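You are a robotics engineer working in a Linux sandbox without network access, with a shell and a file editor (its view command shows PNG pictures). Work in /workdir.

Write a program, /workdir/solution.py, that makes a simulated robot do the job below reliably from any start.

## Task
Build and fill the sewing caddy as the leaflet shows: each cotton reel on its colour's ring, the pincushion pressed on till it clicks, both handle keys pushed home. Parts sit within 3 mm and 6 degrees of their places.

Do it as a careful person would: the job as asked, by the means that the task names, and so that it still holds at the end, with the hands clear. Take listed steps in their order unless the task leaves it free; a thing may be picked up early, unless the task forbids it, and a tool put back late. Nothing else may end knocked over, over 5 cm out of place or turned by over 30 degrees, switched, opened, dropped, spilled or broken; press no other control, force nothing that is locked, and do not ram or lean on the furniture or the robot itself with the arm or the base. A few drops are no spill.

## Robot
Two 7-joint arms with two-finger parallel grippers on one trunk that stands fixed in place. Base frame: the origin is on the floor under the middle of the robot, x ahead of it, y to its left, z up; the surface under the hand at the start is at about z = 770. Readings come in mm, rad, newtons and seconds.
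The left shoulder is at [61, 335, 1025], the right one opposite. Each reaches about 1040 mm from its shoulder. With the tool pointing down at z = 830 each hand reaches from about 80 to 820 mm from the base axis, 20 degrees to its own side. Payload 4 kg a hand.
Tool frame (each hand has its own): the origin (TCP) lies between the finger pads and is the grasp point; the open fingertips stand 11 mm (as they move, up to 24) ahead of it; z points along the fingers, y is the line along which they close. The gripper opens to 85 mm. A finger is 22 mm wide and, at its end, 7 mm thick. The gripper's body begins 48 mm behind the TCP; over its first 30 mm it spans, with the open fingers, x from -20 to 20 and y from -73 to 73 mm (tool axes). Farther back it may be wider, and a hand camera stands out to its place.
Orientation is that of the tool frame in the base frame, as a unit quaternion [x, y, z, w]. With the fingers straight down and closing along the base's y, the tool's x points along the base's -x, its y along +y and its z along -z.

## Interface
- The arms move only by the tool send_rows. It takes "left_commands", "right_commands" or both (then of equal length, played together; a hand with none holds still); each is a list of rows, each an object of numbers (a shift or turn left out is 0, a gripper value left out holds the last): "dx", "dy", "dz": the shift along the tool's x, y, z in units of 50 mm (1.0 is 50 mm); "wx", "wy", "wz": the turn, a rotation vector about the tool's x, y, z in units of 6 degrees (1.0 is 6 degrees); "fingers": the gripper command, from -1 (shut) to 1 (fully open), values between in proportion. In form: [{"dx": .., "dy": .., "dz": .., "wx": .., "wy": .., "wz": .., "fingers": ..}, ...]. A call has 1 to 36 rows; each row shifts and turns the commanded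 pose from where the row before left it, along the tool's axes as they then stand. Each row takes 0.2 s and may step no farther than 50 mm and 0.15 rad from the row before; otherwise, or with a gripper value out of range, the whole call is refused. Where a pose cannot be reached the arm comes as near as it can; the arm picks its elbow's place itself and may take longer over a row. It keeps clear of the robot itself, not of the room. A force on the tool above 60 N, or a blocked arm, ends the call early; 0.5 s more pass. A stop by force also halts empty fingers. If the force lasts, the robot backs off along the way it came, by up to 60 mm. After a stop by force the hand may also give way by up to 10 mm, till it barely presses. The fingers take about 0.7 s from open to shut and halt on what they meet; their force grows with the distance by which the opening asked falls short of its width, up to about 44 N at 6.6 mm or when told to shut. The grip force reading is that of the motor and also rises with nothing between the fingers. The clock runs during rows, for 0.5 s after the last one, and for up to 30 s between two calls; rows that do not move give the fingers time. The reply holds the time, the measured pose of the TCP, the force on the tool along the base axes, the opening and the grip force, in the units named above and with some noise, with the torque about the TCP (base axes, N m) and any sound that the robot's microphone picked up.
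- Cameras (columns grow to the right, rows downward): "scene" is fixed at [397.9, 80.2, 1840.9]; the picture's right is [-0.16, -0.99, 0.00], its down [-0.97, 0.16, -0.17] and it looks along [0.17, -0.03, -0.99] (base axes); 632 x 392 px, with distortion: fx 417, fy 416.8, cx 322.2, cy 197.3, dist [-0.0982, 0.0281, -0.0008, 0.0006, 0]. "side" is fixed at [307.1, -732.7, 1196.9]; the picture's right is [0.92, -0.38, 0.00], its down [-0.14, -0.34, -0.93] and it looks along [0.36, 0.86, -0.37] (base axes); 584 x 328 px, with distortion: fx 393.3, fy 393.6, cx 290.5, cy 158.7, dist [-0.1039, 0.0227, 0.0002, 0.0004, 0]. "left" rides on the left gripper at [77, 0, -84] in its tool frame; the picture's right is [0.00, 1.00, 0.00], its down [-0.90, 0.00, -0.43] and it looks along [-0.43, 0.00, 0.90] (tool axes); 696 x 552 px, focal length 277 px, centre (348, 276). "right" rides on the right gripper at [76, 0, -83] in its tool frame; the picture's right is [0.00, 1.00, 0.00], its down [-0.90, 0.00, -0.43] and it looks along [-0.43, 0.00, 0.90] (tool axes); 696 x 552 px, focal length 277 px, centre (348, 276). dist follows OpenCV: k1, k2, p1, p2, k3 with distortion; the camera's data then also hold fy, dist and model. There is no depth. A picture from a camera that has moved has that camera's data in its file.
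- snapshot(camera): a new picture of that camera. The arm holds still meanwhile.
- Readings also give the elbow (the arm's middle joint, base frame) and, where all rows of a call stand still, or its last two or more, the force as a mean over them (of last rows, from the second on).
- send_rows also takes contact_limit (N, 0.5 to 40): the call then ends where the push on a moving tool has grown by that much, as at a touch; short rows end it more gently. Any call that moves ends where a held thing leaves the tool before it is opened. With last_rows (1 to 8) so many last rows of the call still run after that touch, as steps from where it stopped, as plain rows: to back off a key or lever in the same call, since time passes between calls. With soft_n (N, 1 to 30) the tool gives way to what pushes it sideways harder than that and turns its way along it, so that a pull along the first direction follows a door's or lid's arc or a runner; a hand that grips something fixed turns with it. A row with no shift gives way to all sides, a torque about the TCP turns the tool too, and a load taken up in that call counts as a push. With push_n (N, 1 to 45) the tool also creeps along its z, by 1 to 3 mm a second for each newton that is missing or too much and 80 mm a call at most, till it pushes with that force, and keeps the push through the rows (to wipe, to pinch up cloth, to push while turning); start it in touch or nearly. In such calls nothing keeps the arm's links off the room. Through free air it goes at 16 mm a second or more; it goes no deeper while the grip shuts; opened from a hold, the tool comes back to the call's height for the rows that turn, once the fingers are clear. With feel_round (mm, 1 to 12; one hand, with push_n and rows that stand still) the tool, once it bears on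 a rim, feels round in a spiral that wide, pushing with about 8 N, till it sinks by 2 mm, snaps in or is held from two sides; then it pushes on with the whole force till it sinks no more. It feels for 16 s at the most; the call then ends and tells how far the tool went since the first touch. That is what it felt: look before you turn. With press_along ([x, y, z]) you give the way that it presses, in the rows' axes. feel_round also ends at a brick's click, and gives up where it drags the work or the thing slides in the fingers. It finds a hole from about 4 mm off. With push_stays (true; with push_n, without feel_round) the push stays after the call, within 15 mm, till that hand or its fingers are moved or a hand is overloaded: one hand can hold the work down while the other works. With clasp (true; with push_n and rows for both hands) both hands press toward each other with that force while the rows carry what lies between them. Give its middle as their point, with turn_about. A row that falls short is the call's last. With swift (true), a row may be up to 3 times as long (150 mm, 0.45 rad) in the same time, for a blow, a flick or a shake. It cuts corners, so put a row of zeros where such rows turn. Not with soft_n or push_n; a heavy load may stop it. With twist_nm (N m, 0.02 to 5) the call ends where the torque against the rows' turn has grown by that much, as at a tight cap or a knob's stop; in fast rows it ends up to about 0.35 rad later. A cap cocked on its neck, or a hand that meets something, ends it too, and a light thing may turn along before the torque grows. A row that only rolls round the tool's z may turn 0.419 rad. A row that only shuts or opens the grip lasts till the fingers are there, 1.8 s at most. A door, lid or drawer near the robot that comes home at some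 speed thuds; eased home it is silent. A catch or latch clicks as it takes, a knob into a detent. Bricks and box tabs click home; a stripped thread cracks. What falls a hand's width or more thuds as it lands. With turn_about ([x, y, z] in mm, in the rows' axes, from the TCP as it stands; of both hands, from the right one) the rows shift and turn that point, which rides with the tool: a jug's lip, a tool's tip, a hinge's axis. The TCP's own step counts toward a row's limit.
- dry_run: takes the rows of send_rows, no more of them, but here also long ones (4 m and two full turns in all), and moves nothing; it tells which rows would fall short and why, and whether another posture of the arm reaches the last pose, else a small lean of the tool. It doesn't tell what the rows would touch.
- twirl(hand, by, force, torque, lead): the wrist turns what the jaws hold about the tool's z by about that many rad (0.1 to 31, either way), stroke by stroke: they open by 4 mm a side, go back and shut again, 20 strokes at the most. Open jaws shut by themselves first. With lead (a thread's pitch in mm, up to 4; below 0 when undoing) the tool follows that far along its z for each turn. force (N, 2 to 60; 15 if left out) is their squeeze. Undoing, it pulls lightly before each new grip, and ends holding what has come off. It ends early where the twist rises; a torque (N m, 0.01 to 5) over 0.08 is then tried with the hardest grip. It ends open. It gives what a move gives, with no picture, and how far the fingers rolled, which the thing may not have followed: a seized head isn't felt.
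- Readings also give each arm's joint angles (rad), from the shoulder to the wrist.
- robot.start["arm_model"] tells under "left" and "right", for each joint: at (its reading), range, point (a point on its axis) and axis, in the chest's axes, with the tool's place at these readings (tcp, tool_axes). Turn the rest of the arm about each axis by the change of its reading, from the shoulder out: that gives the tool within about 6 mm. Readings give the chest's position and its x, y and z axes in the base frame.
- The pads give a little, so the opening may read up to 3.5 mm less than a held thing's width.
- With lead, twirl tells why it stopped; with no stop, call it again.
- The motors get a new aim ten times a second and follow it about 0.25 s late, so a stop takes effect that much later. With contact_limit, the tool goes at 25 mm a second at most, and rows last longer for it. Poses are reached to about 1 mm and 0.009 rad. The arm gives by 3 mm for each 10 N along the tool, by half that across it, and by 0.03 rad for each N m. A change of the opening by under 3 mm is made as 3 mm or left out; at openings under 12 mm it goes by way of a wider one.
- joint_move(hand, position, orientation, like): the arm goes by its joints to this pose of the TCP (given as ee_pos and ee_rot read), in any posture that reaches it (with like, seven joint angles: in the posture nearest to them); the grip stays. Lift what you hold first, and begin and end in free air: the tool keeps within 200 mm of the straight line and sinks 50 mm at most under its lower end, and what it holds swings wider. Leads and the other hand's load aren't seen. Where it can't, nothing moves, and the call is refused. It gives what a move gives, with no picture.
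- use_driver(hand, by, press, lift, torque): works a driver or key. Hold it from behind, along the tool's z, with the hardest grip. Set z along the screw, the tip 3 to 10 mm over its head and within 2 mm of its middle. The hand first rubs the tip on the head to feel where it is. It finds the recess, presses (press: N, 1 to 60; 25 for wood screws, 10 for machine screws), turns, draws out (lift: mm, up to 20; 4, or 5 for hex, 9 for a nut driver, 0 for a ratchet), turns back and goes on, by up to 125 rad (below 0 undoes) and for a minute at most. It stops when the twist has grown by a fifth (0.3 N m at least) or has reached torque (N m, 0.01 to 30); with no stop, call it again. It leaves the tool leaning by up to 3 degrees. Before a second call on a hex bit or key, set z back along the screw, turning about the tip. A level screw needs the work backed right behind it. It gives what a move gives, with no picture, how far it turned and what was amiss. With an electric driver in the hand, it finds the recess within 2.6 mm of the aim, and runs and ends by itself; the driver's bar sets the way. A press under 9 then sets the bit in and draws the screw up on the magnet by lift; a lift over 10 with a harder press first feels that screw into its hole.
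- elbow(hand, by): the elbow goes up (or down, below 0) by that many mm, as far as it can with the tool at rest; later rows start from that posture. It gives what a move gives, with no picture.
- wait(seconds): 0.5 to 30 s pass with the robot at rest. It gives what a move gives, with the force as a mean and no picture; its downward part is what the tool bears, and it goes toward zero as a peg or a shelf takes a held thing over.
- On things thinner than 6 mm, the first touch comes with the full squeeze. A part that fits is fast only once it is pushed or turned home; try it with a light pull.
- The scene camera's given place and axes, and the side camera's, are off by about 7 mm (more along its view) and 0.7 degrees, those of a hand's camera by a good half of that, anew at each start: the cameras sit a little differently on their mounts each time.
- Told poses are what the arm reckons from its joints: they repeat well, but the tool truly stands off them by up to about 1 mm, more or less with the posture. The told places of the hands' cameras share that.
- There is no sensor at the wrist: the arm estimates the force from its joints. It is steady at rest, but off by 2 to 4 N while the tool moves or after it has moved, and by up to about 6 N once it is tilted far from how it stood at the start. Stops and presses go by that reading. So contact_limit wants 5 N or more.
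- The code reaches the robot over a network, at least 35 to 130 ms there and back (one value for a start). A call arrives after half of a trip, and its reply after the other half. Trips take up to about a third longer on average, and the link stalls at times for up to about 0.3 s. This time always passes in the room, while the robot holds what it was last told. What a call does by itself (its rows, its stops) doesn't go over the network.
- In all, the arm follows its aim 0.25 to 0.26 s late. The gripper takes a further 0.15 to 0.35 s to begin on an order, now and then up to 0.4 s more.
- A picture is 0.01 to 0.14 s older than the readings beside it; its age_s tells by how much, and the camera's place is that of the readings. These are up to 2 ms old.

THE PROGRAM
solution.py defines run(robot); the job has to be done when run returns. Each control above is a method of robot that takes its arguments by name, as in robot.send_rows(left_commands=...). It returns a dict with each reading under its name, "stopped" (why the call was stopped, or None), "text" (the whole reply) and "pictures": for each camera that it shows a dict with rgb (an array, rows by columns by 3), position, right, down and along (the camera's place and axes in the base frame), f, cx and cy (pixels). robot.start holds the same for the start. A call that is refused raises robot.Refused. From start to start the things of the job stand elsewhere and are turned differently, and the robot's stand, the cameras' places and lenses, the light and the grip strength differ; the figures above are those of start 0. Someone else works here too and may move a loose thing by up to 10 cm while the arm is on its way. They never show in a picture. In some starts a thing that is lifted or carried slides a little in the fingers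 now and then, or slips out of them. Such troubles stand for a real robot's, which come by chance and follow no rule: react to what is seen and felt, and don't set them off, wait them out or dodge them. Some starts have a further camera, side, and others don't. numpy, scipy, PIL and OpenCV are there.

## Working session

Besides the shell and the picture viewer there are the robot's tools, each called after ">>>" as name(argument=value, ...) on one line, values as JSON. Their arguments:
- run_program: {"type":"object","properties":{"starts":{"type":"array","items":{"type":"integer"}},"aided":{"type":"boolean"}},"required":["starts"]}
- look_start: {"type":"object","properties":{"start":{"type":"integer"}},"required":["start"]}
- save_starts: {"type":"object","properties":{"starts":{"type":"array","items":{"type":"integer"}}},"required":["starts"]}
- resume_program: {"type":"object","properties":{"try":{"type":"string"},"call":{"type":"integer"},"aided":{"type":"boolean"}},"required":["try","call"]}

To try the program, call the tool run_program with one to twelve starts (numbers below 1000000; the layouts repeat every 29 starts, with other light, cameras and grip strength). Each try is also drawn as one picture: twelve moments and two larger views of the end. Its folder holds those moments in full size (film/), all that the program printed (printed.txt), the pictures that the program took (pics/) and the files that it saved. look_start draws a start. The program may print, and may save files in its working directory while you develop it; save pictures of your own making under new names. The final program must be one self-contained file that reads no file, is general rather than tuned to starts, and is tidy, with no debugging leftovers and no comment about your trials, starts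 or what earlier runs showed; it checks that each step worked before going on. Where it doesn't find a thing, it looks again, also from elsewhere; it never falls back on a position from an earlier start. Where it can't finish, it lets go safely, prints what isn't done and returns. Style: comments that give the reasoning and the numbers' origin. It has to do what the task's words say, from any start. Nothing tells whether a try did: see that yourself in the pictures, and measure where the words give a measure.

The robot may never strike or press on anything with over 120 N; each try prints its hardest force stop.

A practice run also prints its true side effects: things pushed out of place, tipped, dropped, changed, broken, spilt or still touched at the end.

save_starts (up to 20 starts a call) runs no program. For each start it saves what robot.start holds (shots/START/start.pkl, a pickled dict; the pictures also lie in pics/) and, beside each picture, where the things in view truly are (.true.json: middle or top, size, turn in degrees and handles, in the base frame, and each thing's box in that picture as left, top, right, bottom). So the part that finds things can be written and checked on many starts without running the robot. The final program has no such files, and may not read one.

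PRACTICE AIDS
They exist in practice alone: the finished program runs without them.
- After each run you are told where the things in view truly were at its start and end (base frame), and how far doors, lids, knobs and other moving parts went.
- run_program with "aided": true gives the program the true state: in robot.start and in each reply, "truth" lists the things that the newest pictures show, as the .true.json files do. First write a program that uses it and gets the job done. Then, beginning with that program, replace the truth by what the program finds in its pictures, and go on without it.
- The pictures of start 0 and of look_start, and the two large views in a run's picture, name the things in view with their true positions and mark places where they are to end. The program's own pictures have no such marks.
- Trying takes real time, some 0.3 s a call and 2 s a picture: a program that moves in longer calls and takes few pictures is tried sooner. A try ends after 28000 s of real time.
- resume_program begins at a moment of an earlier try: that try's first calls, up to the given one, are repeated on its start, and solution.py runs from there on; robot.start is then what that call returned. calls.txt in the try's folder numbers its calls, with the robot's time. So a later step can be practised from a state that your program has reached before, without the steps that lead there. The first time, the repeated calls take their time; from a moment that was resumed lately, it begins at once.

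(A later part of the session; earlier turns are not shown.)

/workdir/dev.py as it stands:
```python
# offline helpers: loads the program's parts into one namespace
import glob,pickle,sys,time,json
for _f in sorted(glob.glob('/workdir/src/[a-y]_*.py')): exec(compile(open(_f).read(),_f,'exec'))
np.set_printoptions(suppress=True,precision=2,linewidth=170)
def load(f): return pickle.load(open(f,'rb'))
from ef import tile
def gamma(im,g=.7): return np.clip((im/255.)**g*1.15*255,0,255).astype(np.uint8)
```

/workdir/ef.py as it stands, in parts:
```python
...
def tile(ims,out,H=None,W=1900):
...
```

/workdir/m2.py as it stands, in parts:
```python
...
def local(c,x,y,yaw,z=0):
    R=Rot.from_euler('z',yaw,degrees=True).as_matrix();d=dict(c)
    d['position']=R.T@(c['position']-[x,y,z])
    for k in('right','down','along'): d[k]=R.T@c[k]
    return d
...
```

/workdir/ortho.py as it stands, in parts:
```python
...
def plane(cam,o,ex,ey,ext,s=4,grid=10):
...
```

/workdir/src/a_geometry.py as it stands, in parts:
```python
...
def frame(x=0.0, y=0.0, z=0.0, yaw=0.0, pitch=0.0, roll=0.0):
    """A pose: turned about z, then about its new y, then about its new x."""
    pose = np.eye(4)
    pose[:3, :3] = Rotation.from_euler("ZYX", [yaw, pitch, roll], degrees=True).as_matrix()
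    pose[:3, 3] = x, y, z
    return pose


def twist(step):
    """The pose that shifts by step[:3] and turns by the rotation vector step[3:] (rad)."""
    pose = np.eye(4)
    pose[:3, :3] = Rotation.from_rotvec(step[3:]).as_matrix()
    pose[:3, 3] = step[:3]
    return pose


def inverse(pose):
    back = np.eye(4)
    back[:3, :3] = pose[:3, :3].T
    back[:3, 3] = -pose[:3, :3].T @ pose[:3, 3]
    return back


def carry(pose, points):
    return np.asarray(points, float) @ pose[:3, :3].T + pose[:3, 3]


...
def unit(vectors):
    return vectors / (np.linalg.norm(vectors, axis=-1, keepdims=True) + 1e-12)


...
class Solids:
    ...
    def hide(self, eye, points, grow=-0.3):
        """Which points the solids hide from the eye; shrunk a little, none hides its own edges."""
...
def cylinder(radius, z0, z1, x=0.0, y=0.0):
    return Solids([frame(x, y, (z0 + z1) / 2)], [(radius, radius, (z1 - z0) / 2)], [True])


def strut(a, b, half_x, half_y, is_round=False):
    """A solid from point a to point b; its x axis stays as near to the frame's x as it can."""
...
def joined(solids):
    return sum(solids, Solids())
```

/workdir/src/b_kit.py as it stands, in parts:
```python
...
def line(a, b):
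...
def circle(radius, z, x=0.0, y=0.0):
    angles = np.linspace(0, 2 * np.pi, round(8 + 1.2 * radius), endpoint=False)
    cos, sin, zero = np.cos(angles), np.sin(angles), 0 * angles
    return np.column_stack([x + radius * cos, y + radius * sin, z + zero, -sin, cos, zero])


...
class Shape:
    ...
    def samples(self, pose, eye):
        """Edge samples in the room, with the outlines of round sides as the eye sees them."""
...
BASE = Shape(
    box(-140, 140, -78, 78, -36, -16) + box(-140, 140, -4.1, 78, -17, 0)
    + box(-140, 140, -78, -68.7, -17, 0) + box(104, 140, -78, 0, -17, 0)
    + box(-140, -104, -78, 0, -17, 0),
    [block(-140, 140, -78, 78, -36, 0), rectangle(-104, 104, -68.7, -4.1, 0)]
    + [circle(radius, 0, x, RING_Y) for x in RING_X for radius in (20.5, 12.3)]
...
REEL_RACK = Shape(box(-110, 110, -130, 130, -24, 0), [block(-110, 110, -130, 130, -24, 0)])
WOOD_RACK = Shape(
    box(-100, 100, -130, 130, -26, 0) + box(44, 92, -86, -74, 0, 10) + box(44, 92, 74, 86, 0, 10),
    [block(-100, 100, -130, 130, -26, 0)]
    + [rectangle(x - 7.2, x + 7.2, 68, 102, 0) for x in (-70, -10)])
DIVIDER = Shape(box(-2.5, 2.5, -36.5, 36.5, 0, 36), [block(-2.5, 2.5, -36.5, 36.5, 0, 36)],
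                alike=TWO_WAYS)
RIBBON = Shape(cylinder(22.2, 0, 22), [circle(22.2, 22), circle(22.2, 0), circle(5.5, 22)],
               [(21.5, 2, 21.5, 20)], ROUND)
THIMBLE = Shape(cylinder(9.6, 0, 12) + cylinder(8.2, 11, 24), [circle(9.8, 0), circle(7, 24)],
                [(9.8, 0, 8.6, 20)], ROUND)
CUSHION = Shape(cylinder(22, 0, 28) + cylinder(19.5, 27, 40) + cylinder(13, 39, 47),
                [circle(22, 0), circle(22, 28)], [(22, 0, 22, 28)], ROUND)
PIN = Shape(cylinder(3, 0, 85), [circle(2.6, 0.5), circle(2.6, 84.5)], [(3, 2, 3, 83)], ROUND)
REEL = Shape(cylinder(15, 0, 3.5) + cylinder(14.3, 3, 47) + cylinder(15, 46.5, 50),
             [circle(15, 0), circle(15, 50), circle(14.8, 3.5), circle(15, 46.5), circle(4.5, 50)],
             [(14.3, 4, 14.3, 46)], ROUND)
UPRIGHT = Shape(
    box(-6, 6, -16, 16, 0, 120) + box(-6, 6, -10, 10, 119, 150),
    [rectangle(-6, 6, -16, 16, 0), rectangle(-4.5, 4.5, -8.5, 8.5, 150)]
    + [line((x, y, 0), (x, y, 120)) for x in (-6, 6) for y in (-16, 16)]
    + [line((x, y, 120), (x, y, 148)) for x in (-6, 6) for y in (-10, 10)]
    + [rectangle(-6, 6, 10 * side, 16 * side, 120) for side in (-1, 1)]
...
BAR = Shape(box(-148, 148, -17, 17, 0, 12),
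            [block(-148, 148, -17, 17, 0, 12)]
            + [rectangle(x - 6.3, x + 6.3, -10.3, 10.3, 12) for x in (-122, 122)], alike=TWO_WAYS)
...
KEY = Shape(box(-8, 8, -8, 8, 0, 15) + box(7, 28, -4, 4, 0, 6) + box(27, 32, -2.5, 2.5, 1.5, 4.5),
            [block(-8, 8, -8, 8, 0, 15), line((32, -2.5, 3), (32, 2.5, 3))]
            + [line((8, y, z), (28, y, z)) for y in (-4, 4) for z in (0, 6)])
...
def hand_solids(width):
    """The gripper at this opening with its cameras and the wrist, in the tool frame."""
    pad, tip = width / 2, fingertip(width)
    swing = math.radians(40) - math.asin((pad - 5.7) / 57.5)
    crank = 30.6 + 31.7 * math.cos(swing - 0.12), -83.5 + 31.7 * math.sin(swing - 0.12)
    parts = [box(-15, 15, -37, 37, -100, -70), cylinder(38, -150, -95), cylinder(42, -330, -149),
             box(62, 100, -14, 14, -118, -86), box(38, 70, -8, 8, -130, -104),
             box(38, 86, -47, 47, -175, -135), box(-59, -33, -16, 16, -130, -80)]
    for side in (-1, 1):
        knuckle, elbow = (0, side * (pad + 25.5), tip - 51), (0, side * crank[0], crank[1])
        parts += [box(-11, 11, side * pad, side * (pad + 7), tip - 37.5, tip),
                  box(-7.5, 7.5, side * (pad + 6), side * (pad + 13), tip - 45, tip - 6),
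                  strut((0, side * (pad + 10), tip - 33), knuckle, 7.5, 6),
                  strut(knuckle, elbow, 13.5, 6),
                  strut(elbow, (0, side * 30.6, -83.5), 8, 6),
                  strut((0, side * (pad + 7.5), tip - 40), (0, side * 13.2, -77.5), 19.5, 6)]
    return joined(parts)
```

View /workdir/tmp/a.png

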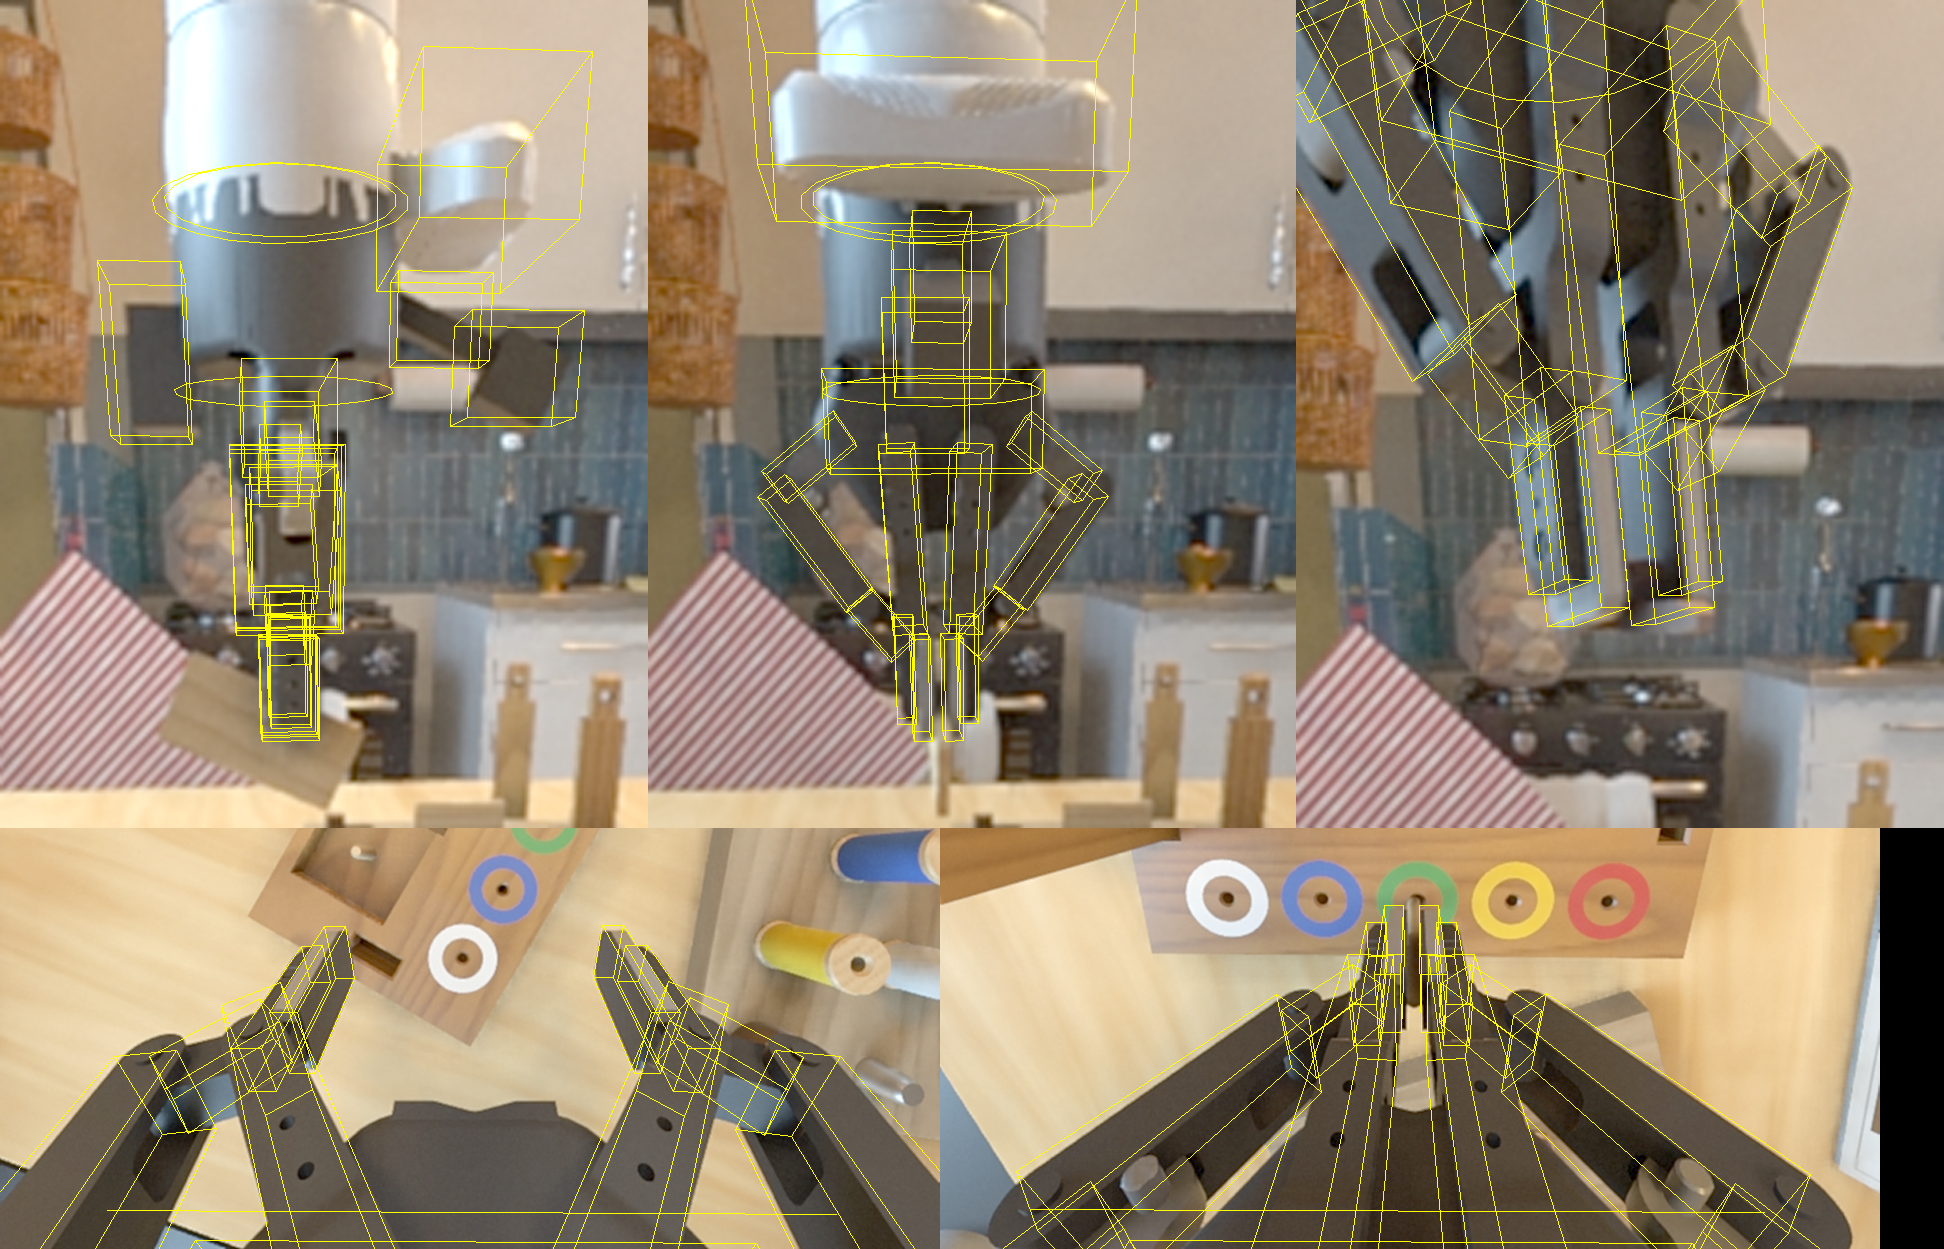

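```bash
cd /workdir && python - <<'EOF'
import re
s=open('src/b_kit.py').read()
s=s.replace("""    parts = [box(-15, 15, -37, 37, -100, -70), cylinder(38, -150, -95), cylinder(42, -330, -149),
             box(62, 100, -14, 14, -118, -86), box(38, 70, -8, 8, -130, -104),
             box(38, 86, -47, 47, -175, -135), box(-59, -33, -16, 16, -130, -80)]
""","""    parts = [box(-15, 15, -17, 17, -70, -48), box(-15, 15, -37, 37, -105, -58),
             cylinder(38, -150, -102), cylinder(42, -330, -149), box(-56, -33, -16, 16, -125, -82),
             box(62, 100, -14, 14, -118, -86), box(38, 70, -8, 8, -128, -104),
             box(38, 84, -47, 47, -168, -135)]
""")
s=s.replace("""        knuckle, elbow = (0, side * (pad + 25.5), tip - 51), (0, side * crank[0], crank[1])
""","""        knuckle = np.array([0, side * (pad + 25.5), tip - 51])
        elbow = np.array([0, side * crank[0], crank[1]])
        overhang = 4 * unit(knuckle - elbow)
""")
s=s.replace("strut(knuckle, elbow, 13.5, 6),","strut(knuckle + overhang, elbow - overhang, 13.5, 6),")
open('src/b_kit.py','w').write(s)
EOF
cat > src/c_vision.py <<'EOF'
# ---------------------------------------------------------------- seeing

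class Thing:
    """Something with a pose.  It rides on its parent: a rack, the base, a hand or nothing."""

    def __init__(self, name, shape, local, parent=None):
        self.name, self.shape, self.local, self.parent = name, shape, local, parent

    @property
    def pose(self):
        return self.local if self.parent is None else self.parent.pose @ self.local

    def put(self, pose, parent):
        self.parent = parent
        self.local = pose if parent is None else inverse(parent.pose) @ pose

    def solids(self):
        return self.shape.solids.at(self.pose)

    def middle(self):
        return carry(self.pose, self.shape.middle)


@dataclass
class Sighting:
    """Where the edge samples of one thing were found in one picture."""
    view: "View"
    thing: Thing
    points: np.ndarray      # in the thing's frame
    found: np.ndarray       # pixels
    normals: np.ndarray
    strength: np.ndarray    # 0 where there is no edge, 1 for a clear one


class View:
    """A hand camera's picture.  Its pose has x to the right, y down and z along the view."""

    parent = None

    def __init__(self, picture, pose, robot):
        self.local, self.robot, self.focal = pose, robot, picture["f"]
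        # The given centre counts from the picture's corner, array indices from a pixel's middle.
        self.centre = np.array([picture["cx"], picture["cy"]]) - 0.5
        rgb = picture["rgb"].astype(np.float32)
        rgb = np.minimum(rgb / np.float32(np.percentile(rgb, 99.8)), 1)
        self.lab = cv2.GaussianBlur(cv2.cvtColor(rgb, cv2.COLOR_RGB2Lab), (0, 0), 0.6)
        self.size = np.array(rgb.shape[1::-1])

    @property
    def pose(self):
        return self.local

    @property
    def eye(self):
        return self.local[:3, 3]

    def project(self, points):
        seen = (points - self.eye) @ self.local[:3, :3]
        return seen[..., :2] / np.maximum(seen[..., 2:], 1) * self.focal + self.centre

    def read(self, image, pixels):
        pixels = pixels.astype(np.float32)
        return cv2.remap(image, pixels[..., 0], pixels[..., 1], cv2.INTER_LINEAR)

    def shows(self, points, solids):
        pixels = self.project(points)
        shown = np.all((pixels > 5) & (pixels < self.size - 6), 1)
        shown[shown] = ~solids.hide(self.eye, points[shown])
        # The robot's outline is a strong edge of its own: keep 1 mm off it.
        shown[shown] = ~self.robot.hide(self.eye, points[shown], grow=1.0)
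        return shown

    def visible_edges(self, thing, solids):
        points, ways = thing.shape.samples(thing.pose, self.eye)
        # An edge that points at the camera has no direction in the picture.
        shown = self.shows(points, solids) & (np.abs(np.sum(unit(points - self.eye) * ways, 1)) < 0.97)
        return points[shown], ways[shown]

    def sight(self, thing, solids, reach):
        """Looks across each edge sample, up to reach pixels either way, for a step in colour."""
        points, ways = self.visible_edges(thing, solids)
        if not len(points):
            return None
        pixels = self.project(points)
        along = unit(self.project(points + 0.1 * ways) - pixels)
        normals = np.column_stack([-along[:, 1], along[:, 0]])
        offsets = np.arange(-reach - 1, reach + 1.01, 0.25)
        across = pixels[:, None] + normals[:, None] * offsets[:, None]
        profile = sum(self.read(self.lab, across + k * along[:, None]) for k in (-1.5, -0.5, 0.5, 1.5))
        slope = np.linalg.norm(profile[:, 6:] - profile[:, :-6], axis=2) / 6    # Lab per pixel
        before, here, after, offsets = slope[:, :-2], slope[:, 1:-1], slope[:, 2:], offsets[4:-4]
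        peaks = np.where((here >= after) & (here > before), here, 0)
        best = np.arange(len(points)), np.argmax(peaks * np.exp(-0.7 * (offsets / reach) ** 2), 1)
        bend = np.minimum(before[best] - 2 * here[best] + after[best], -1e-6)
        offset = offsets[best[1]] + 0.125 * np.clip((before[best] - after[best]) / bend, -1, 1)
        # Wood grain and noise stay under about 1.2 a pixel; a plain edge has 5 or more.
        strength = np.clip((peaks[best] - 1.2) / 4, 0, 1)
        return Sighting(self, thing, carry(inverse(thing.pose), points),
                        pixels + normals * offset[:, None], normals, strength)

    def colour(self, points, solids):
        """The median Lab colour of those of the points that are in sight, or None."""
        points = points[self.shows(points, solids)]
        return np.median(self.read(self.lab, self.project(points)[None])[0], 0) if len(points) > 3 else None

    def edge_field(self, blur, explained):
        """Each pixel's edge as a vector at twice its angle, so that either contrast counts alike."""
        gx, gy = (cv2.Sobel(self.lab, cv2.CV_32F, *order, scale=0.125) for order in ((1, 0), (0, 1)))
        vector = np.dstack([np.sum(gx * gx - gy * gy, 2), np.sum(2 * gx * gy, 2)])
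        power = np.linalg.norm(vector, axis=2, keepdims=True)
        vector *= np.clip((np.sqrt(power) - 1) / 4, 0, 1) / (power + 1e-6)
        coarse = np.stack(np.meshgrid(*[np.arange(2, n, 4) for n in self.size]), -1)
        rays = np.dstack([(coarse - self.centre) / self.focal, np.ones(coarse.shape[:2])])
        covered = self.robot.hide(self.eye, carry(self.pose, 600 * rays.reshape(-1, 3)), grow=2.0)
        mask = cv2.resize(covered.reshape(coarse.shape[:2]).astype(np.uint8), tuple(self.size))
        for points, ways in explained:
            for a, b in zip(self.project(points - 4 * ways), self.project(points + 4 * ways)):
                cv2.line(mask, tuple(a.round().astype(int)), tuple(b.round().astype(int)), 1, 3)
        vector[mask > 0] = 0
        return cv2.GaussianBlur(vector, (0, 0), blur)


@dataclass
class Freedom:
    """Lets a fit move things or views together, by about shift (mm) and turn (degrees).

    Both hold for the three axes of pivot, a frame given in the members' own.
    """
    members: list
    shift: tuple
    turn: tuple
    pivot: np.ndarray = field(default_factory=frame)
    moved: np.ndarray = field(default_factory=lambda: np.zeros(6))

    def spread(self):
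        return np.concatenate([np.ones(3) * self.shift, np.ones(3) * np.radians(self.turn)]) + 1e-6

    def move(self, step):
        self.moved = self.moved + step
        for member in self.members:
            member.local = member.local @ self.pivot @ twist(step) @ inverse(self.pivot)


def solids_of(things):
    return joined(thing.solids() for thing in things)


def misfit(sighting):
    """The samples' places, their distances (pixels) from the edges and those distances' slopes."""
    view, normals = sighting.view, sighting.normals
    points = carry(sighting.thing.pose, sighting.points)
    seen = (points - view.eye) @ view.pose[:3, :3]
    errors = np.sum((view.project(points) - sighting.found) * normals, 1)
    slopes = np.column_stack([normals, -np.sum(normals * seen[:, :2], 1) / seen[:, 2]])
    return points, errors, (slopes * view.focal / seen[:, 2:]) @ view.pose[:3, :3].T


def fit(views, things, freedoms, scene, reaches=(4, 2, 1.25)):
    """Moves what the freedoms allow until the things' edges lie on those in the pictures.

    The scene's things may hide edges.  Returns the covariance of the freedoms.
    """
    spread = np.concatenate([freedom.spread() for freedom in freedoms])
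    for reach in reaches:
        solids = solids_of(scene)
        sightings = [view.sight(thing, solids, reach) for view in views for thing in things]
        for _ in range(4):
            normal = np.diag(spread ** -2)
            pull = np.concatenate([freedom.moved for freedom in freedoms]) / spread ** 2
            for sighting in filter(None, sightings):
                points, errors, slopes = misfit(sighting)
                jacobian = np.zeros((len(points), len(freedoms), 6))
                for k, freedom in enumerate(freedoms):
                    for member, sign in ((sighting.view, -1), (sighting.thing, 1), (sighting.thing.parent, 1)):
                        if member in freedom.members:
                            pivot = member.pose @ freedom.pivot
                            jacobian[:, k, :3] += sign * slopes @ pivot[:3, :3]
                            jacobian[:, k, 3:] += sign * np.cross(points - pivot[:3, 3], slopes) @ pivot[:3, :3]
                jacobian = jacobian.reshape(len(points), -1)
                # A sample is good to half a pixel; a Cauchy weight sets stray edges aside.
                weights = sighting.strength / (1 + (errors / (0.3 * reach)) ** 2) / 0.5 ** 2
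                normal += (jacobian.T * weights) @ jacobian
                pull += jacobian.T @ (weights * errors)
            for freedom, step in zip(freedoms, -np.linalg.solve(normal, pull).reshape(-1, 6)):
                freedom.move(step)
    return np.linalg.inv(normal)


def match(views, things, scene):
    """The share of the things' visible edge samples that the pictures bear out, and their number."""
    solids = solids_of(scene)
    sightings = filter(None, [view.sight(thing, solids, 1.5) for view in views for thing in things])
    borne = [np.minimum(2 * s.strength, 1) * np.exp(-(misfit(s)[1] / 0.9) ** 2) for s in sightings]
    borne = np.concatenate(borne + [[]])
    return (float(borne.mean()) if len(borne) else 0.0), len(borne)


def search(views, group, plane, rest, span, step, yaws, known=(), count=8):
    """The likeliest poses of group[0] as it slides and turns in a plane, the best first.

    The poses tried are plane @ frame(x, y, yaw=yaw) @ rest with x and y within span; the rest of
    the group rides on the first.  Edges of the known things are left out of the pictures.
    """
    thing, before = group[0], group[0].local
    thing.put(plane @ rest, thing.parent)
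    radius = max(np.linalg.norm(carry(inverse(plane) @ t.pose, t.shape.skin)[:, :2], axis=1).max() for t in group)
    cells, border = np.ceil(np.array(span) / step).astype(int), math.ceil(radius / step) + 1
    grid = np.stack(np.meshgrid(*[np.arange(-n, n + 1) * step for n in cells + border], 0, indexing="ij"), -1)
    grid = carry(plane, grid[:, :, 0])
    scores = np.zeros((len(yaws), *(2 * cells + 1)), np.float32)
    for view in views:
        blur = max(0.8, 0.6 * step * view.focal / np.linalg.norm(view.eye - plane[:3, 3]))
        edges = view.edge_field(blur, [view.visible_edges(t, solids_of(known)) for t in known])
        layers, maps = {}, {}
        for score, yaw in zip(scores, yaws):
            thing.put(plane @ frame(yaw=yaw) @ rest, thing.parent)
            points, ways = map(np.vstack, zip(*[t.shape.samples(t.pose, view.eye) for t in group]))
            shown = np.flatnonzero(~solids_of(group).hide(view.eye, points))
            shown = shown[::math.ceil(len(shown) / 250)]
            places = np.round(carry(inverse(plane), points[shown]) / step).astype(int)
            # One map for each height over the plane and each edge direction; a sample's part in
            # the score of all places is then a shifted copy of its map.
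            for (i, j, level), way in zip(places, np.round(3 * ways[shown] @ plane[:3, :3])):
                way = max(tuple(way), tuple(-way))
                if level not in layers:
                    layer = grid + level * step * plane[:3, 2]
                    layers[level] = layer, view.project(layer), view.read(edges, view.project(layer))
                if (level, way) not in maps:
                    layer, pixels, vectors = layers[level]
                    tx, ty = np.moveaxis(unit(view.project(layer + plane[:3, :3] @ way) - pixels), -1, 0)
                    maps[level, way] = (vectors[..., 0] * (ty * ty - tx * tx)
                                        - vectors[..., 1] * 2 * tx * ty).astype(np.float32) / len(shown)
                score += maps[level, way][border + i:, border + j:][:score.shape[0], :score.shape[1]]
    thing.local = before
    poses = []
    for _ in range(count):
        k, i, j = np.unravel_index(np.argmax(scores), scores.shape)
        poses.append(plane @ frame((i - cells[0]) * step, (j - cells[1]) * step, yaw=yaws[k]) @ rest)
        scores[max(k - 2, 0):k + 3, max(i - 2, 0):i + 3, max(j - 2, 0):j + 3] = -np.inf
    return poses


EOF
cat >> dev.py <<'EOF'
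def overlay(view,rgb,things,scene,crop=None,s=2,pad=25):
    sol=solids_of(scene);S=[x for x in (view.sight(t,sol,1.5) for t in things) if x]
    if crop is None:
        u=np.vstack([view.project(carry(t.pose,t.shape.skin)) for t in things[:1]])
        lo=np.clip(u.min(0)-pad,0,view.size-20).astype(int);hi=np.clip(u.max(0)+pad,lo+20,view.size).astype(int);crop=(lo[1],hi[1],lo[0],hi[0])
    im=cv2.resize(gamma(rgb[crop[0]:crop[1],crop[2]:crop[3],::-1]),None,fx=s,fy=s,interpolation=cv2.INTER_CUBIC)
    for x in S:
        P,e,_=misfit(x)
        for p,ee,k in zip((view.project(P)-[crop[2],crop[0]]+.5)*s-.5,e,x.strength):
            cv2.circle(im,(int(round(p[0])),int(round(p[1]))),1,(0,255,0) if k>.2 and abs(ee)<.7 else (0,0,255),-1)
    return im
EOF
cat > t1.py <<'EOF'
from dev import *
import geo
MOUNT=np.eye(4);MOUNT[:3]=np.column_stack([(0,1,0),(-.9024,0,-.4309),(-.4309,0,.9024),(76.5,0,-84)])
def view(f):
    d=load(f);p=d['pic'];C=np.eye(4);C[:3,:3]=Rotation.from_matrix(np.array([p['right'],p['down'],p['along']]).T).as_matrix()
    T=C@inverse(MOUNT);T[:3,3]=d['p'];v=View(p,T@MOUNT,hand_solids(d['w']).at(T));v.rgb=p['rgb'];v.tool=T;return v
D='runs/005_start0/'
for h in 'rl':
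    V=[view(f) for f in sorted(glob.glob(D+h+'b*.pkl'))]
    base=Thing('base',BASE,frame())
    t=time.time();P=search(V[:1],[base],frame(620,0,806),frame(),(200,300),3,range(0,360,3));print(time.time()-t)
    for p in P[:4]:
        base.local=p;fit(V[:1],[base],[Freedom([base],(10,10,10),(1,1,5))],[base]);print(base.local[:3,3],math.degrees(math.atan2(base.local[1,0],base.local[0,0])),match(V[:1],[base],[base]))
    base.local=P[0];t=time.time()
    F=[Freedom([base],(10,10,3),(.1,.1,5)),Freedom(V,6,.7)]+[Freedom([v],.3,.05) for v in V]
    C=fit(V,[base],F,[base],(10,6,3,2,1.25));print(time.time()-t)
    print(base.local[:3,3],math.degrees(math.atan2(base.local[1,0],base.local[0,0])),match(V,[base],[base]),F[1].moved*[1,1,1,57.3,57.3,57.3],np.sqrt(np.diag(C))[6:12]*[1,1,1,57.3,57.3,57.3])
    print(np.array([f.moved*[1,1,1,57.3,57.3,57.3] for f in F[2:]]).std(0))
    pickle.dump(twist(F[1].moved),open('tmp/mount0%s.pkl'%h,'wb'))
    if h=='r': ims=[overlay(v,v.rgb,[base],[base],s=1.6) for v in V[:3]]
M={h:load('tmp/mount0%s.pkl'%h) for h in 'rl'}
def cv(n):
    v=view(D+n+'.pkl');v.local=v.local@M[n[0]];return v
rack=Thing('rack',REEL_RACK,frame())
G=[rack]+[Thing('reel',REEL,frame(x,y),rack) for x,y in((-36,35),(36,35),(-72,-25),(0,-25),(72,-25))]+[Thing('pin',PIN,frame(42*k,100,-19),rack) for k in range(-2,3)]+[Thing('c',CUSHION,frame(-72,-95),rack),Thing('t',THIMBLE,frame(0,-95),rack),Thing('r',RIBBON,frame(72,-95),rack)]
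wr=Thing('rack',WOOD_RACK,frame())
G2=[wr,Thing('bar',BAR,frame(68,0,10,90),wr)]+[Thing('d',DIVIDER,frame(x,-5,-12),wr) for x in(-70,-10)]+[Thing('k',KEY,frame(x,-104,0,90),wr) for x in(-70,-10)]
for g,n,z,y in((G,'rt1',794,-250),(G2,'lt1',796,300)):
    V=[cv(n)];t=time.time();P=search(V,g,frame(620,y,z),frame(),(200,250),3,range(0,360,3));print(time.time()-t)
    for p in P[:4][::-1]:
        g[0].local=p;t=time.time();fit(V,g,[Freedom(g[:1],(10,10,3),(.1,.1,5))],g);print(g[0].local[:3,3],math.degrees(math.atan2(g[0].local[1,0],g[0].local[0,0])),match(V,g,g),time.time()-t)
    print([(t.name,np.round(match(V,[t],g),2)) for t in g])
    ims.append(overlay(V[0],V[0].rgb,g,g,s=2.5))
up=Thing('up',UPRIGHT,frame());t=time.time()
P=search(V,[up],frame(650,400,770),frame(),(250,250),2.5,range(0,180,10),known=G2);print(time.time()-t)
for p in P:
    up.local=p;fit(V,[up],[Freedom([up],(10,10,1),(.1,.1,10))],G2+[up]);print(up.local[:3,3],math.degrees(math.atan2(up.local[1,0],up.local[0,0])),match(V,[up],G2+[up]))
tile(ims,'tmp/a.png')
EOF
python t1.py
```

```text
0.7154519557952881
[566.931  25.558 796.096] 169.94048000624332 (0.8802874625118632, 644)
[550.439 -67.027 797.286] -10.055137300769223 (0.5195243438396011, 627)
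[567.785  23.951 805.302] 168.9310712969073 (0.3878437273806581, 644)
[614.175  17.193 796.7  ] 169.95678836455588 (0.5341800933988734, 644)
0.3229234218597412
[562.386  26.913 806.22 ] 169.86938964572525 (0.868669579780246, 5930) [ -0.105   1.276 -10.557  -0.482  -0.53    0.091] [0.17  0.174 0.476 0.033 0.032 0.078]
[0.091 0.153 0.063 0.014 0.007 0.02 ]
0.7026128768920898
[559.279  28.578 800.315] 169.76524506856657 (0.8824502020776819, 642)
[542.512 -63.862 801.925] -10.244149145638241 (0.47310185841403074, 696)
[511.952  37.116 800.471] 169.791201999503 (0.5341826717898701, 635)
[606.481  20.065 800.171] 169.79608217352074 (0.5292190159506043, 643)
0.17818355560302734
[562.573  27.1   806.203] 169.74812281148613 (0.8804861974580198, 3787) [ 0.92  -2.367 -5.564  0.259 -0.139  0.025] [0.244 0.247 0.67  0.047 0.041 0.141]
[0.1   0.099 0.125 0.02  0.025 0.043]
1.3753724098205566
[ 569.487 -298.742  793.283] -17.84613630199605 (0.14581450660098388, 909) 0.07876968383789062
[ 562.269 -274.306  795.823] -137.75098070431216 (0.16843217905608976, 971) 0.07815337181091309
[ 587.15  -283.243  794.656] 100.41633357877329 (0.26072361255882753, 908) 0.0760335922241211
[ 570.64  -249.755  793.523] -79.24990935481291 (0.6181818935923129, 917) 0.07683515548706055
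[('rack', array([  0.87, 140.  ])), ('reel', array([  0.39, 107.  ])), ('reel', array([  0.45, 107.  ])), ('reel', array([  0.48, 105.  ])), ('reel', array([ 0.68, 69.  ])), ('reel', array([  0.6, 105. ])), ('pin', array([ 0.96, 34.  ])), ('pin', array([ 0.88, 34.  ])), ('pin', array([ 0.83, 34.  ])), ('pin', array([ 0.82, 34.  ])), ('pin', array([ 0.7, 34. ])), ('c', array([ 0.35, 50.  ])), ('t', array([ 0.54, 27.  ])), ('r', array([ 0.57, 37.  ]))]
0.9994838237762451
[619.808 370.242 795.322] -92.6454840190017 (0.4323348783622341, 777) 0.03599405288696289
[649.724 368.84  795.249] -92.73075758817345 (0.42962479195185366, 793) 0.03621935844421387
[630.759 369.737 795.234] -92.6881010539543 (0.5357027557548685, 772) 0.03518557548522949
[636.935 369.451 795.342] -92.67999997253665 (0.7336340733801695, 775) 0.03568530082702637
[('rack', array([  0.77, 232.  ])), ('bar', array([  0.67, 247.  ])), ('d', array([ 0.72, 64.  ])), ('d', array([ 0.9, 70. ])), ('k', array([ 0.62, 82.  ])), ('k', array([ 0.81, 80.  ]))]
0.48772406578063965
[696.221 505.799 768.53 ] 67.07231498077637 (0.7782231232490965, 228)
[721.812 374.61  769.115] 85.50468320374524 (0.7640415313021548, 173)
[703.988 512.055 768.788] 59.235811737873746 (0.37197137515892903, 229)
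[692.111 501.528 768.192] 37.35615469120346 (0.4067195563598567, 235)
[714.274 375.112 768.147] 86.03290236834978 (0.5621093791280573, 162)
[728.43  374.296 771.043] 84.94902475719404 (0.7943458395369672, 158)
[707.907 375.737 769.295] 88.37110009877149 (0.4887800911794379, 153)
[687.616 470.374 769.999] 127.52092034717528 (0.4516408228293302, 197)
```

View /workdir/tmp/a.png

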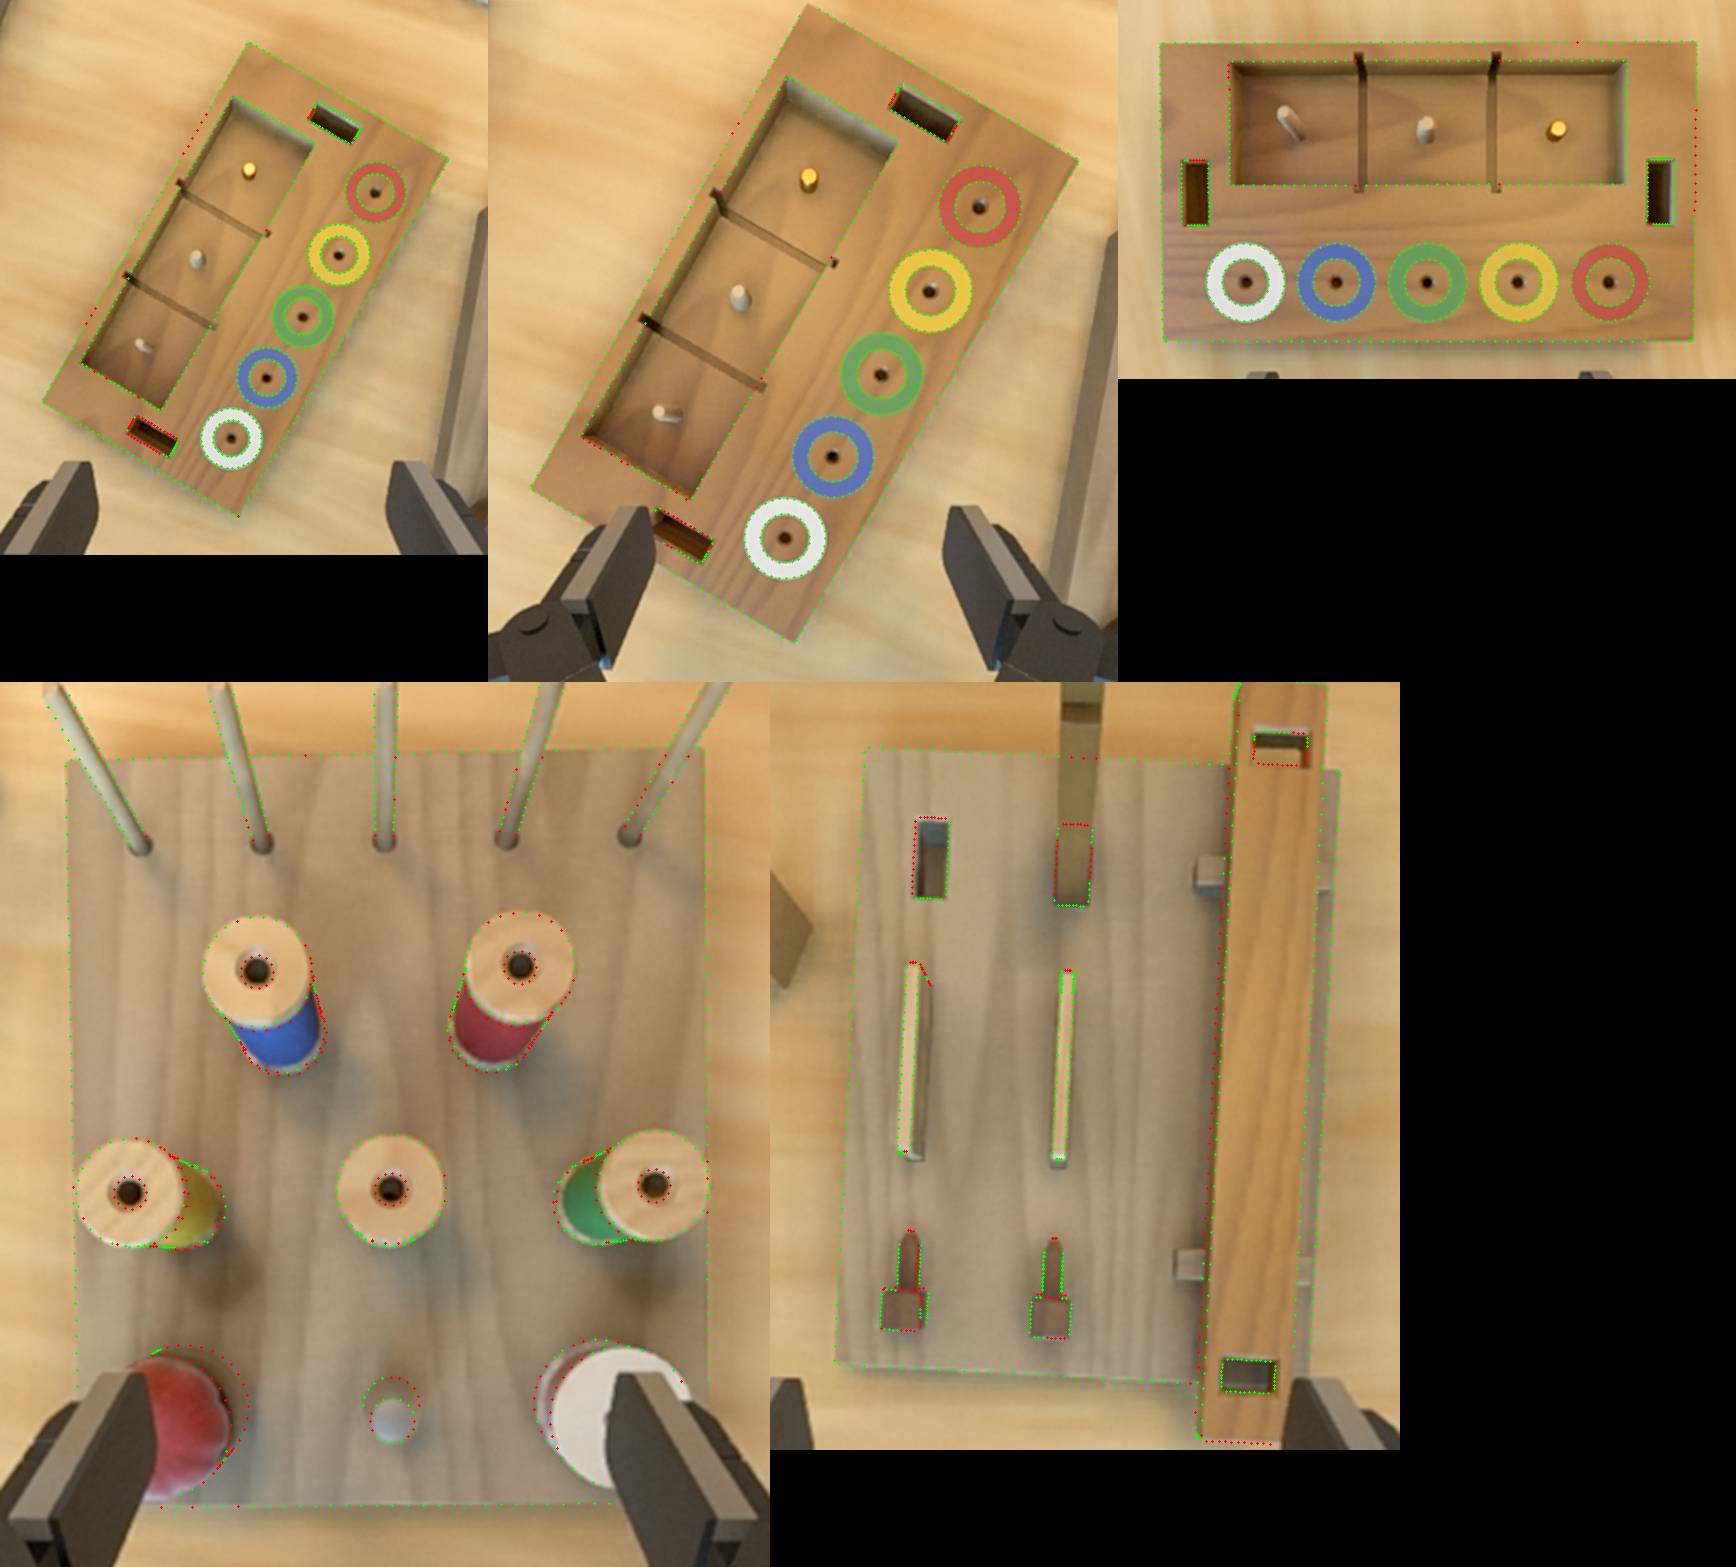

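```bash
cd /workdir && cat runs/*/log.txt | grep -o "\['.*\]" | sed 's/[0-9.-]\+/N/g' | sort | uniq -c | sort -rn | cut -c1-420 | head -30; ls runs/008_start0 | grep -v pkl; head -c 600 runs/008_start0/calls.txt; cat runs/003_start0/printed.txt | cut -c1-400 | head -30
```

```text
      7 ['the left tool went since the first touch: [N, N, N]', 'stopped in row N (left hand): it sank and bears again, or is held from two sides; the commanded pose is now the measured one']
      2 ['the left tool went since the first touch: [N, N, N]']
      1 ['the right tool went since the first touch: [N, N, N]', 'stopped in row N (right hand): it sank and bears again, or is held from two sides; the commanded pose is now the measured one']
      1 ['stopped in row N (right hand): the held thing left the tool; the commanded pose is now the measured one']
calls.txt
film
film.png
log.txt
pics
printed.txt
solution.py
1 3.0 s send_rows
2 5.6 s send_rows
3 6.8 s send_rows
4 9.8 s send_rows
5 12.4 s send_rows
6 13.6 s send_rows
7 17.0 s send_rows
8 18.6 s send_rows
9 20.2 s send_rows
10 21.3 s send_rows
11 22.1 s send_rows
12 22.9 s send_rows
13 23.7 s send_rows
14 24.9 s send_rows
15 25.9 s send_rows
16 27.0 s send_rows
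17 28.8 s send_rows
18 31.2 s send_rows
19 32.5 s send_rows
20 32.6 s snapshot
21 34.8 s send_rows
22 34.9 s snapshot
23 36.3 s send_rows
24 38.6 s send_rows
25 38.7 s snapshot
26 41.7 s send_rows
27 41.8 s snapshot
28 43.2 s send_rows
29 44.8 s send_rows
30 45.5 s send_rows
31 46.3 s send_roleft go [ 450.  420. 1080.] err [ 0.8 -0.6  0.3] rot [ 0.    0.   -0.11] F [2.2 0.2 0. ] w 85.3 stop None [] t 3.1 [-0.934, 0.363, -1.014, 1.48, 0.309, 1.468, 3.06]
time_s: 3.1
left_ee_pos: [450.8, 419.4, 1080.3]
left_ee_rot: [-0.001, 1.0, 0.0, 0.0]
left_wrist_force: [2.2, 0.2, 0.0]
left_moment: [0.01, 0.43, -0.03]
left_gripper_width: 85.3
left_grasp_force: 0.0
left_joint angles: [-0.934, 0.363, -1.014, 1.48, 0.309, 1.468, 3.06]
left_elbow: [138.9, 451.1, 1419.9]
right_ee_pos: [411.1, -205.8, 1111.6]
right_ee_rot: [0.0, 1.0, 0.0, 0.0]
right_wrist_force: [0.0, -1.1, 1.1]
right_moment: [0.17, -0.02, 0.01]
right_gripper_width: 85.3
right_grasp_force: 0.0
right_joint angles: [-0.562, 0.36, -1.279, 1.47, 0.342, 1.564, 2.44]
right_elbow: [175.1, -413.9, 1420.9]
left joints allow a turn about the tool's z of: [0.698, -6.283]
chest position: [0.1, -0.2, 1024.9]
chest axes: [[1.0, 0.0, 0.0], [0.0, 1.0, 0.0], [0.0, 0.0, 1.0]]
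{'stopped': None, 'time_s': 3.1, 'left_ee_pos': [450.8, 419.4, 1080.3], 'left_ee_rot': [-0.001, 1.0, 0.0, 0.0], 'left_wrist_force': [2.2, 0.2, 0.0], 'left_moment': [0.01, 0.43, -0.03], 'left_gripper_width': 85.3, 'left_grasp_force': 0.0, 'left_joint angles': [-0.934, 0.363, -1.014, 1.48, 0.309, 1.468, 3.06], 'left_elbow': [138.9, 451.1, 1419.9], 'right_ee_pos': [411.1, -205.8, 1111.6], 'right_ee_r
right go [ 550. -100. 1100.] err [ 0.3 -0.9 -0.3] rot [0.15 0.44 0.07] F [0.5 1.7 1.1] w 85.3 stop None [] t 4.6 [-0.11, 0.337, -1.019, 1.658, 0.932, 1.004, 1.913]
right go [ 851.1 -247.   995.2] err [ 0.3 -0.3 -0.2] rot [ 0.   -0.07  0.  ] F [ 1.4 -1.4  1.6] w 85.3 stop None [] t 7.4 [-0.199, 0.948, -0.874, 1.002, 1.079, 0.887, 2.466]
Traceback (most recent call last):
  File "solution.py", line 53, in run
```

```bash
cd /workdir && python - <<'EOF'
from dev import *
MOUNT=np.eye(4);MOUNT[:3]=np.column_stack([(0,1,0),(-.9024,0,-.4309),(-.4309,0,.9024),(76.5,0,-84)])
o=[]
for s in range(29):
    st=load(f'shots/{s}/start.pkl')
    for h in('left','right'):
        p=st['pictures'][h];m=st['arm_model'][h];C=np.array(st['chest axes']).T
        R=C@np.array(m['tool_axes']).T;Rc=np.array([p['right'],p['down'],p['along']]).T
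        o.append(np.r_[np.degrees(Rotation.from_matrix((R@MOUNT[:3,:3]).T@Rc).as_rotvec()),R.T@(np.array(p['position'])-st[h+'_ee_pos']),p['f']])
o=np.array(o);np.set_printoptions(precision=3);print(o.mean(0),o.std(0))
print(st['pictures']['left'].keys())
EOF
grep -n "feel\|RESULT\|push_n" runs/008_start0/log.txt | cut -c1-330 | tail -42
```

```text
[  0.018   0.012  -0.008  76.831  -0.057 -84.067 276.8  ] [0.041 0.046 0.054 0.839 0.704 0.513 0.   ]
dict_keys(['position', 'right', 'down', 'along', 'f', 'cx', 'cy', 'age_s', 'rgb'])
45:  still None {'push_n': 10, 'feel_round': 4, 'press_along': [-0.4215027550442427, 0.016292088729837506, 0.9066807571217842]} err [ -2.5  -0.3 -19. ] F [-2.4  0.4  0.5] w 4.9 41.1 64.9 ['the left tool went since the first touch: [-2.4, -0.2, -19.0]', 'stopped in row 3 (left hand): it sank and bears again, or is held from two s
46:RESULT [ -2.5  -0.2 -19. ]
55:RESULT0 [ 0.5 -1.   0. ]
56:  still None {'push_n': 10, 'feel_round': 4, 'press_along': [-0.42425011668127477, 0.02748381203471159, 0.9051278796788692]} err [ -3.3   1.2 -19. ] F [-0.2  0.8 -1.3] w 4.9 41.3 76.2 ['the left tool went since the first touch: [-3.1, 1.0, -19.0]', 'stopped in row 3 (left hand): it sank and bears again, or is held from two si
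57:RESULT [ -2.5  -0.  -19. ]
66:RESULT0 [2.  1.4 0. ]
67:  still None {'push_n': 10, 'feel_round': 4, 'press_along': [-0.42758895106279393, 0.0350555516120615, 0.9032933063131785]} err [ -0.8  -2.6 -10.5] F [4.3 3.  6.1] w 5.1 41.3 98.8 ['the left tool went since the first touch: [-1.1, -2.3, -10.2]']
68:RESULT [  1.7  -0.8 -10.5]
77:RESULT0 [-2.1 -0.1 -9.3]
78:  still None {'push_n': 10, 'feel_round': 4, 'press_along': [-0.42638486517860275, 0.0382873754734635, 0.9037311677849663]} err [-1.6 -5.7 -6.5] F [6.6 1.6 5.4] w 4.9 41.1 122.0 ['the left tool went since the first touch: [-1.4, -5.7, -5.8]']
79:RESULT [ -2.9  -6.1 -15.8]
104:RESULT0 [1.2 0.2 0.6]
105:  still None {'push_n': 10, 'feel_round': 4, 'press_along': [-0.41923174612063197, -0.016943423923586554, 0.9077211374813258]} err [  0.3  -4.8 -26.1] F [-0.7 -1.1 -0.2] w 11.9 44.7 159.3 ['the left tool went since the first touch: [0.4, -4.5, -26.0]', 'stopped in row 3 (left hand): it sank and bears again, or is held from t
106:RESULT [  0.8  -4.  -25.5]
115:RESULT0 [0.1 0.3 0.6]
116:  still None {'push_n': 10, 'feel_round': 4, 'press_along': [-0.4153430722708016, -0.02391011379631755, 0.9093505587917672]} err [  0.4  -5.3 -26.3] F [-0.9  0.9 -1.1] w 11.9 43.7 173.2 ['the left tool went since the first touch: [0.5, -5.2, -26.1]', 'stopped in row 3 (left hand): it sank and bears again, or is held from two
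117:RESULT [  0.6  -3.6 -25.7]
126:RESULT0 [  1.   -3.7 -25.6]
135:RESULT0 [2.4 2.2 0.2]
136:  still None {'push_n': 10, 'feel_round': 4, 'press_along': [-0.40638171763038455, -0.025913483787330688, 0.9133358587802092]} err [ -1.9  -4.5 -25.9] F [-0.7 -0.2 -0.7] w 11.9 43.8 193.2 ['the left tool went since the first touch: [-2.0, -4.1, -26.0]', 'stopped in row 3 (left hand): it sank and bears again, or is held from 
137:RESULT [  1.   -2.4 -25.7]
146:RESULT0 [-2.8  0.3  0.2]
147:  still None {'push_n': 10, 'feel_round': 4, 'press_along': [-0.4077661164917474, -0.02292034380515709, 0.9127986919803797]} err [  3.9  -2.  -25.7] F [-0.5  1.4 -0.8] w 11.9 43.8 206.6 ['the left tool went since the first touch: [3.6, -2.3, -25.8]', 'stopped in row 3 (left hand): it sank and bears again, or is held from two
148:RESULT [  0.5  -2.2 -25.5]
210:RESULT0 [  1.7  -1.  -23.2]
219:RESULT0 [ -0.6  -0.6 -23.1]
228:RESULT0 [ -0.9  -0.6 -23.3]
237:RESULT0 [1.7 1.3 0.7]
238:  still None {'push_n': 10, 'feel_round': 4, 'press_along': [-0.1727274818635644, -0.0013422912772071555, 0.984968738216193]} err [ -3.8  -0.8 -24.2] F [0.2 0.9 2.6] w 5.9 41.2 321.4 ['the right tool went since the first touch: [-3.8, -1.1, -24.1]', 'stopped in row 3 (right hand): it sank and bears again, or is held from two
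239:RESULT [ -0.3   0.3 -23.5]
248:RESULT0 [ -1.5  -0.4 -19.7]
268:RESULT0 [0.  0.5 8.4]
269:  still None {'push_n': 10} err [ 0.   0.  -0.1] F [-1.3 -0.1 10.2] w 42.9 43.3 351.6 []
270:RESULT [0.1 0.5 8.3]
271:  still None {'push_n': 15} err [ 0.   0.1 -0.1] F [-2.7 -1.1 15.1] w 42.9 43.9 353.2 []
272:RESULT [0.1 0.6 8.3]
273:  still None {'push_n': 20} err [ 0.   0.  -0.1] F [-3.8 -1.1 19.9] w 42.9 43.7 354.8 []
274:RESULT [0.2 0.6 8.3]
275:  still None {'push_n': 25} err [ 0.1  0.2 -0.1] F [-6.1 -2.3 24.3] w 42.9 43.2 356.4 []
276:RESULT [0.4 0.8 8.3]
277:  still None {'push_n': 30} err [ 0.6  0.8 -1.3] F [-5.9 -3.2 29. ] w 43.2 44.3 357.9 []
278:RESULT [1.  1.4 7.1]
```

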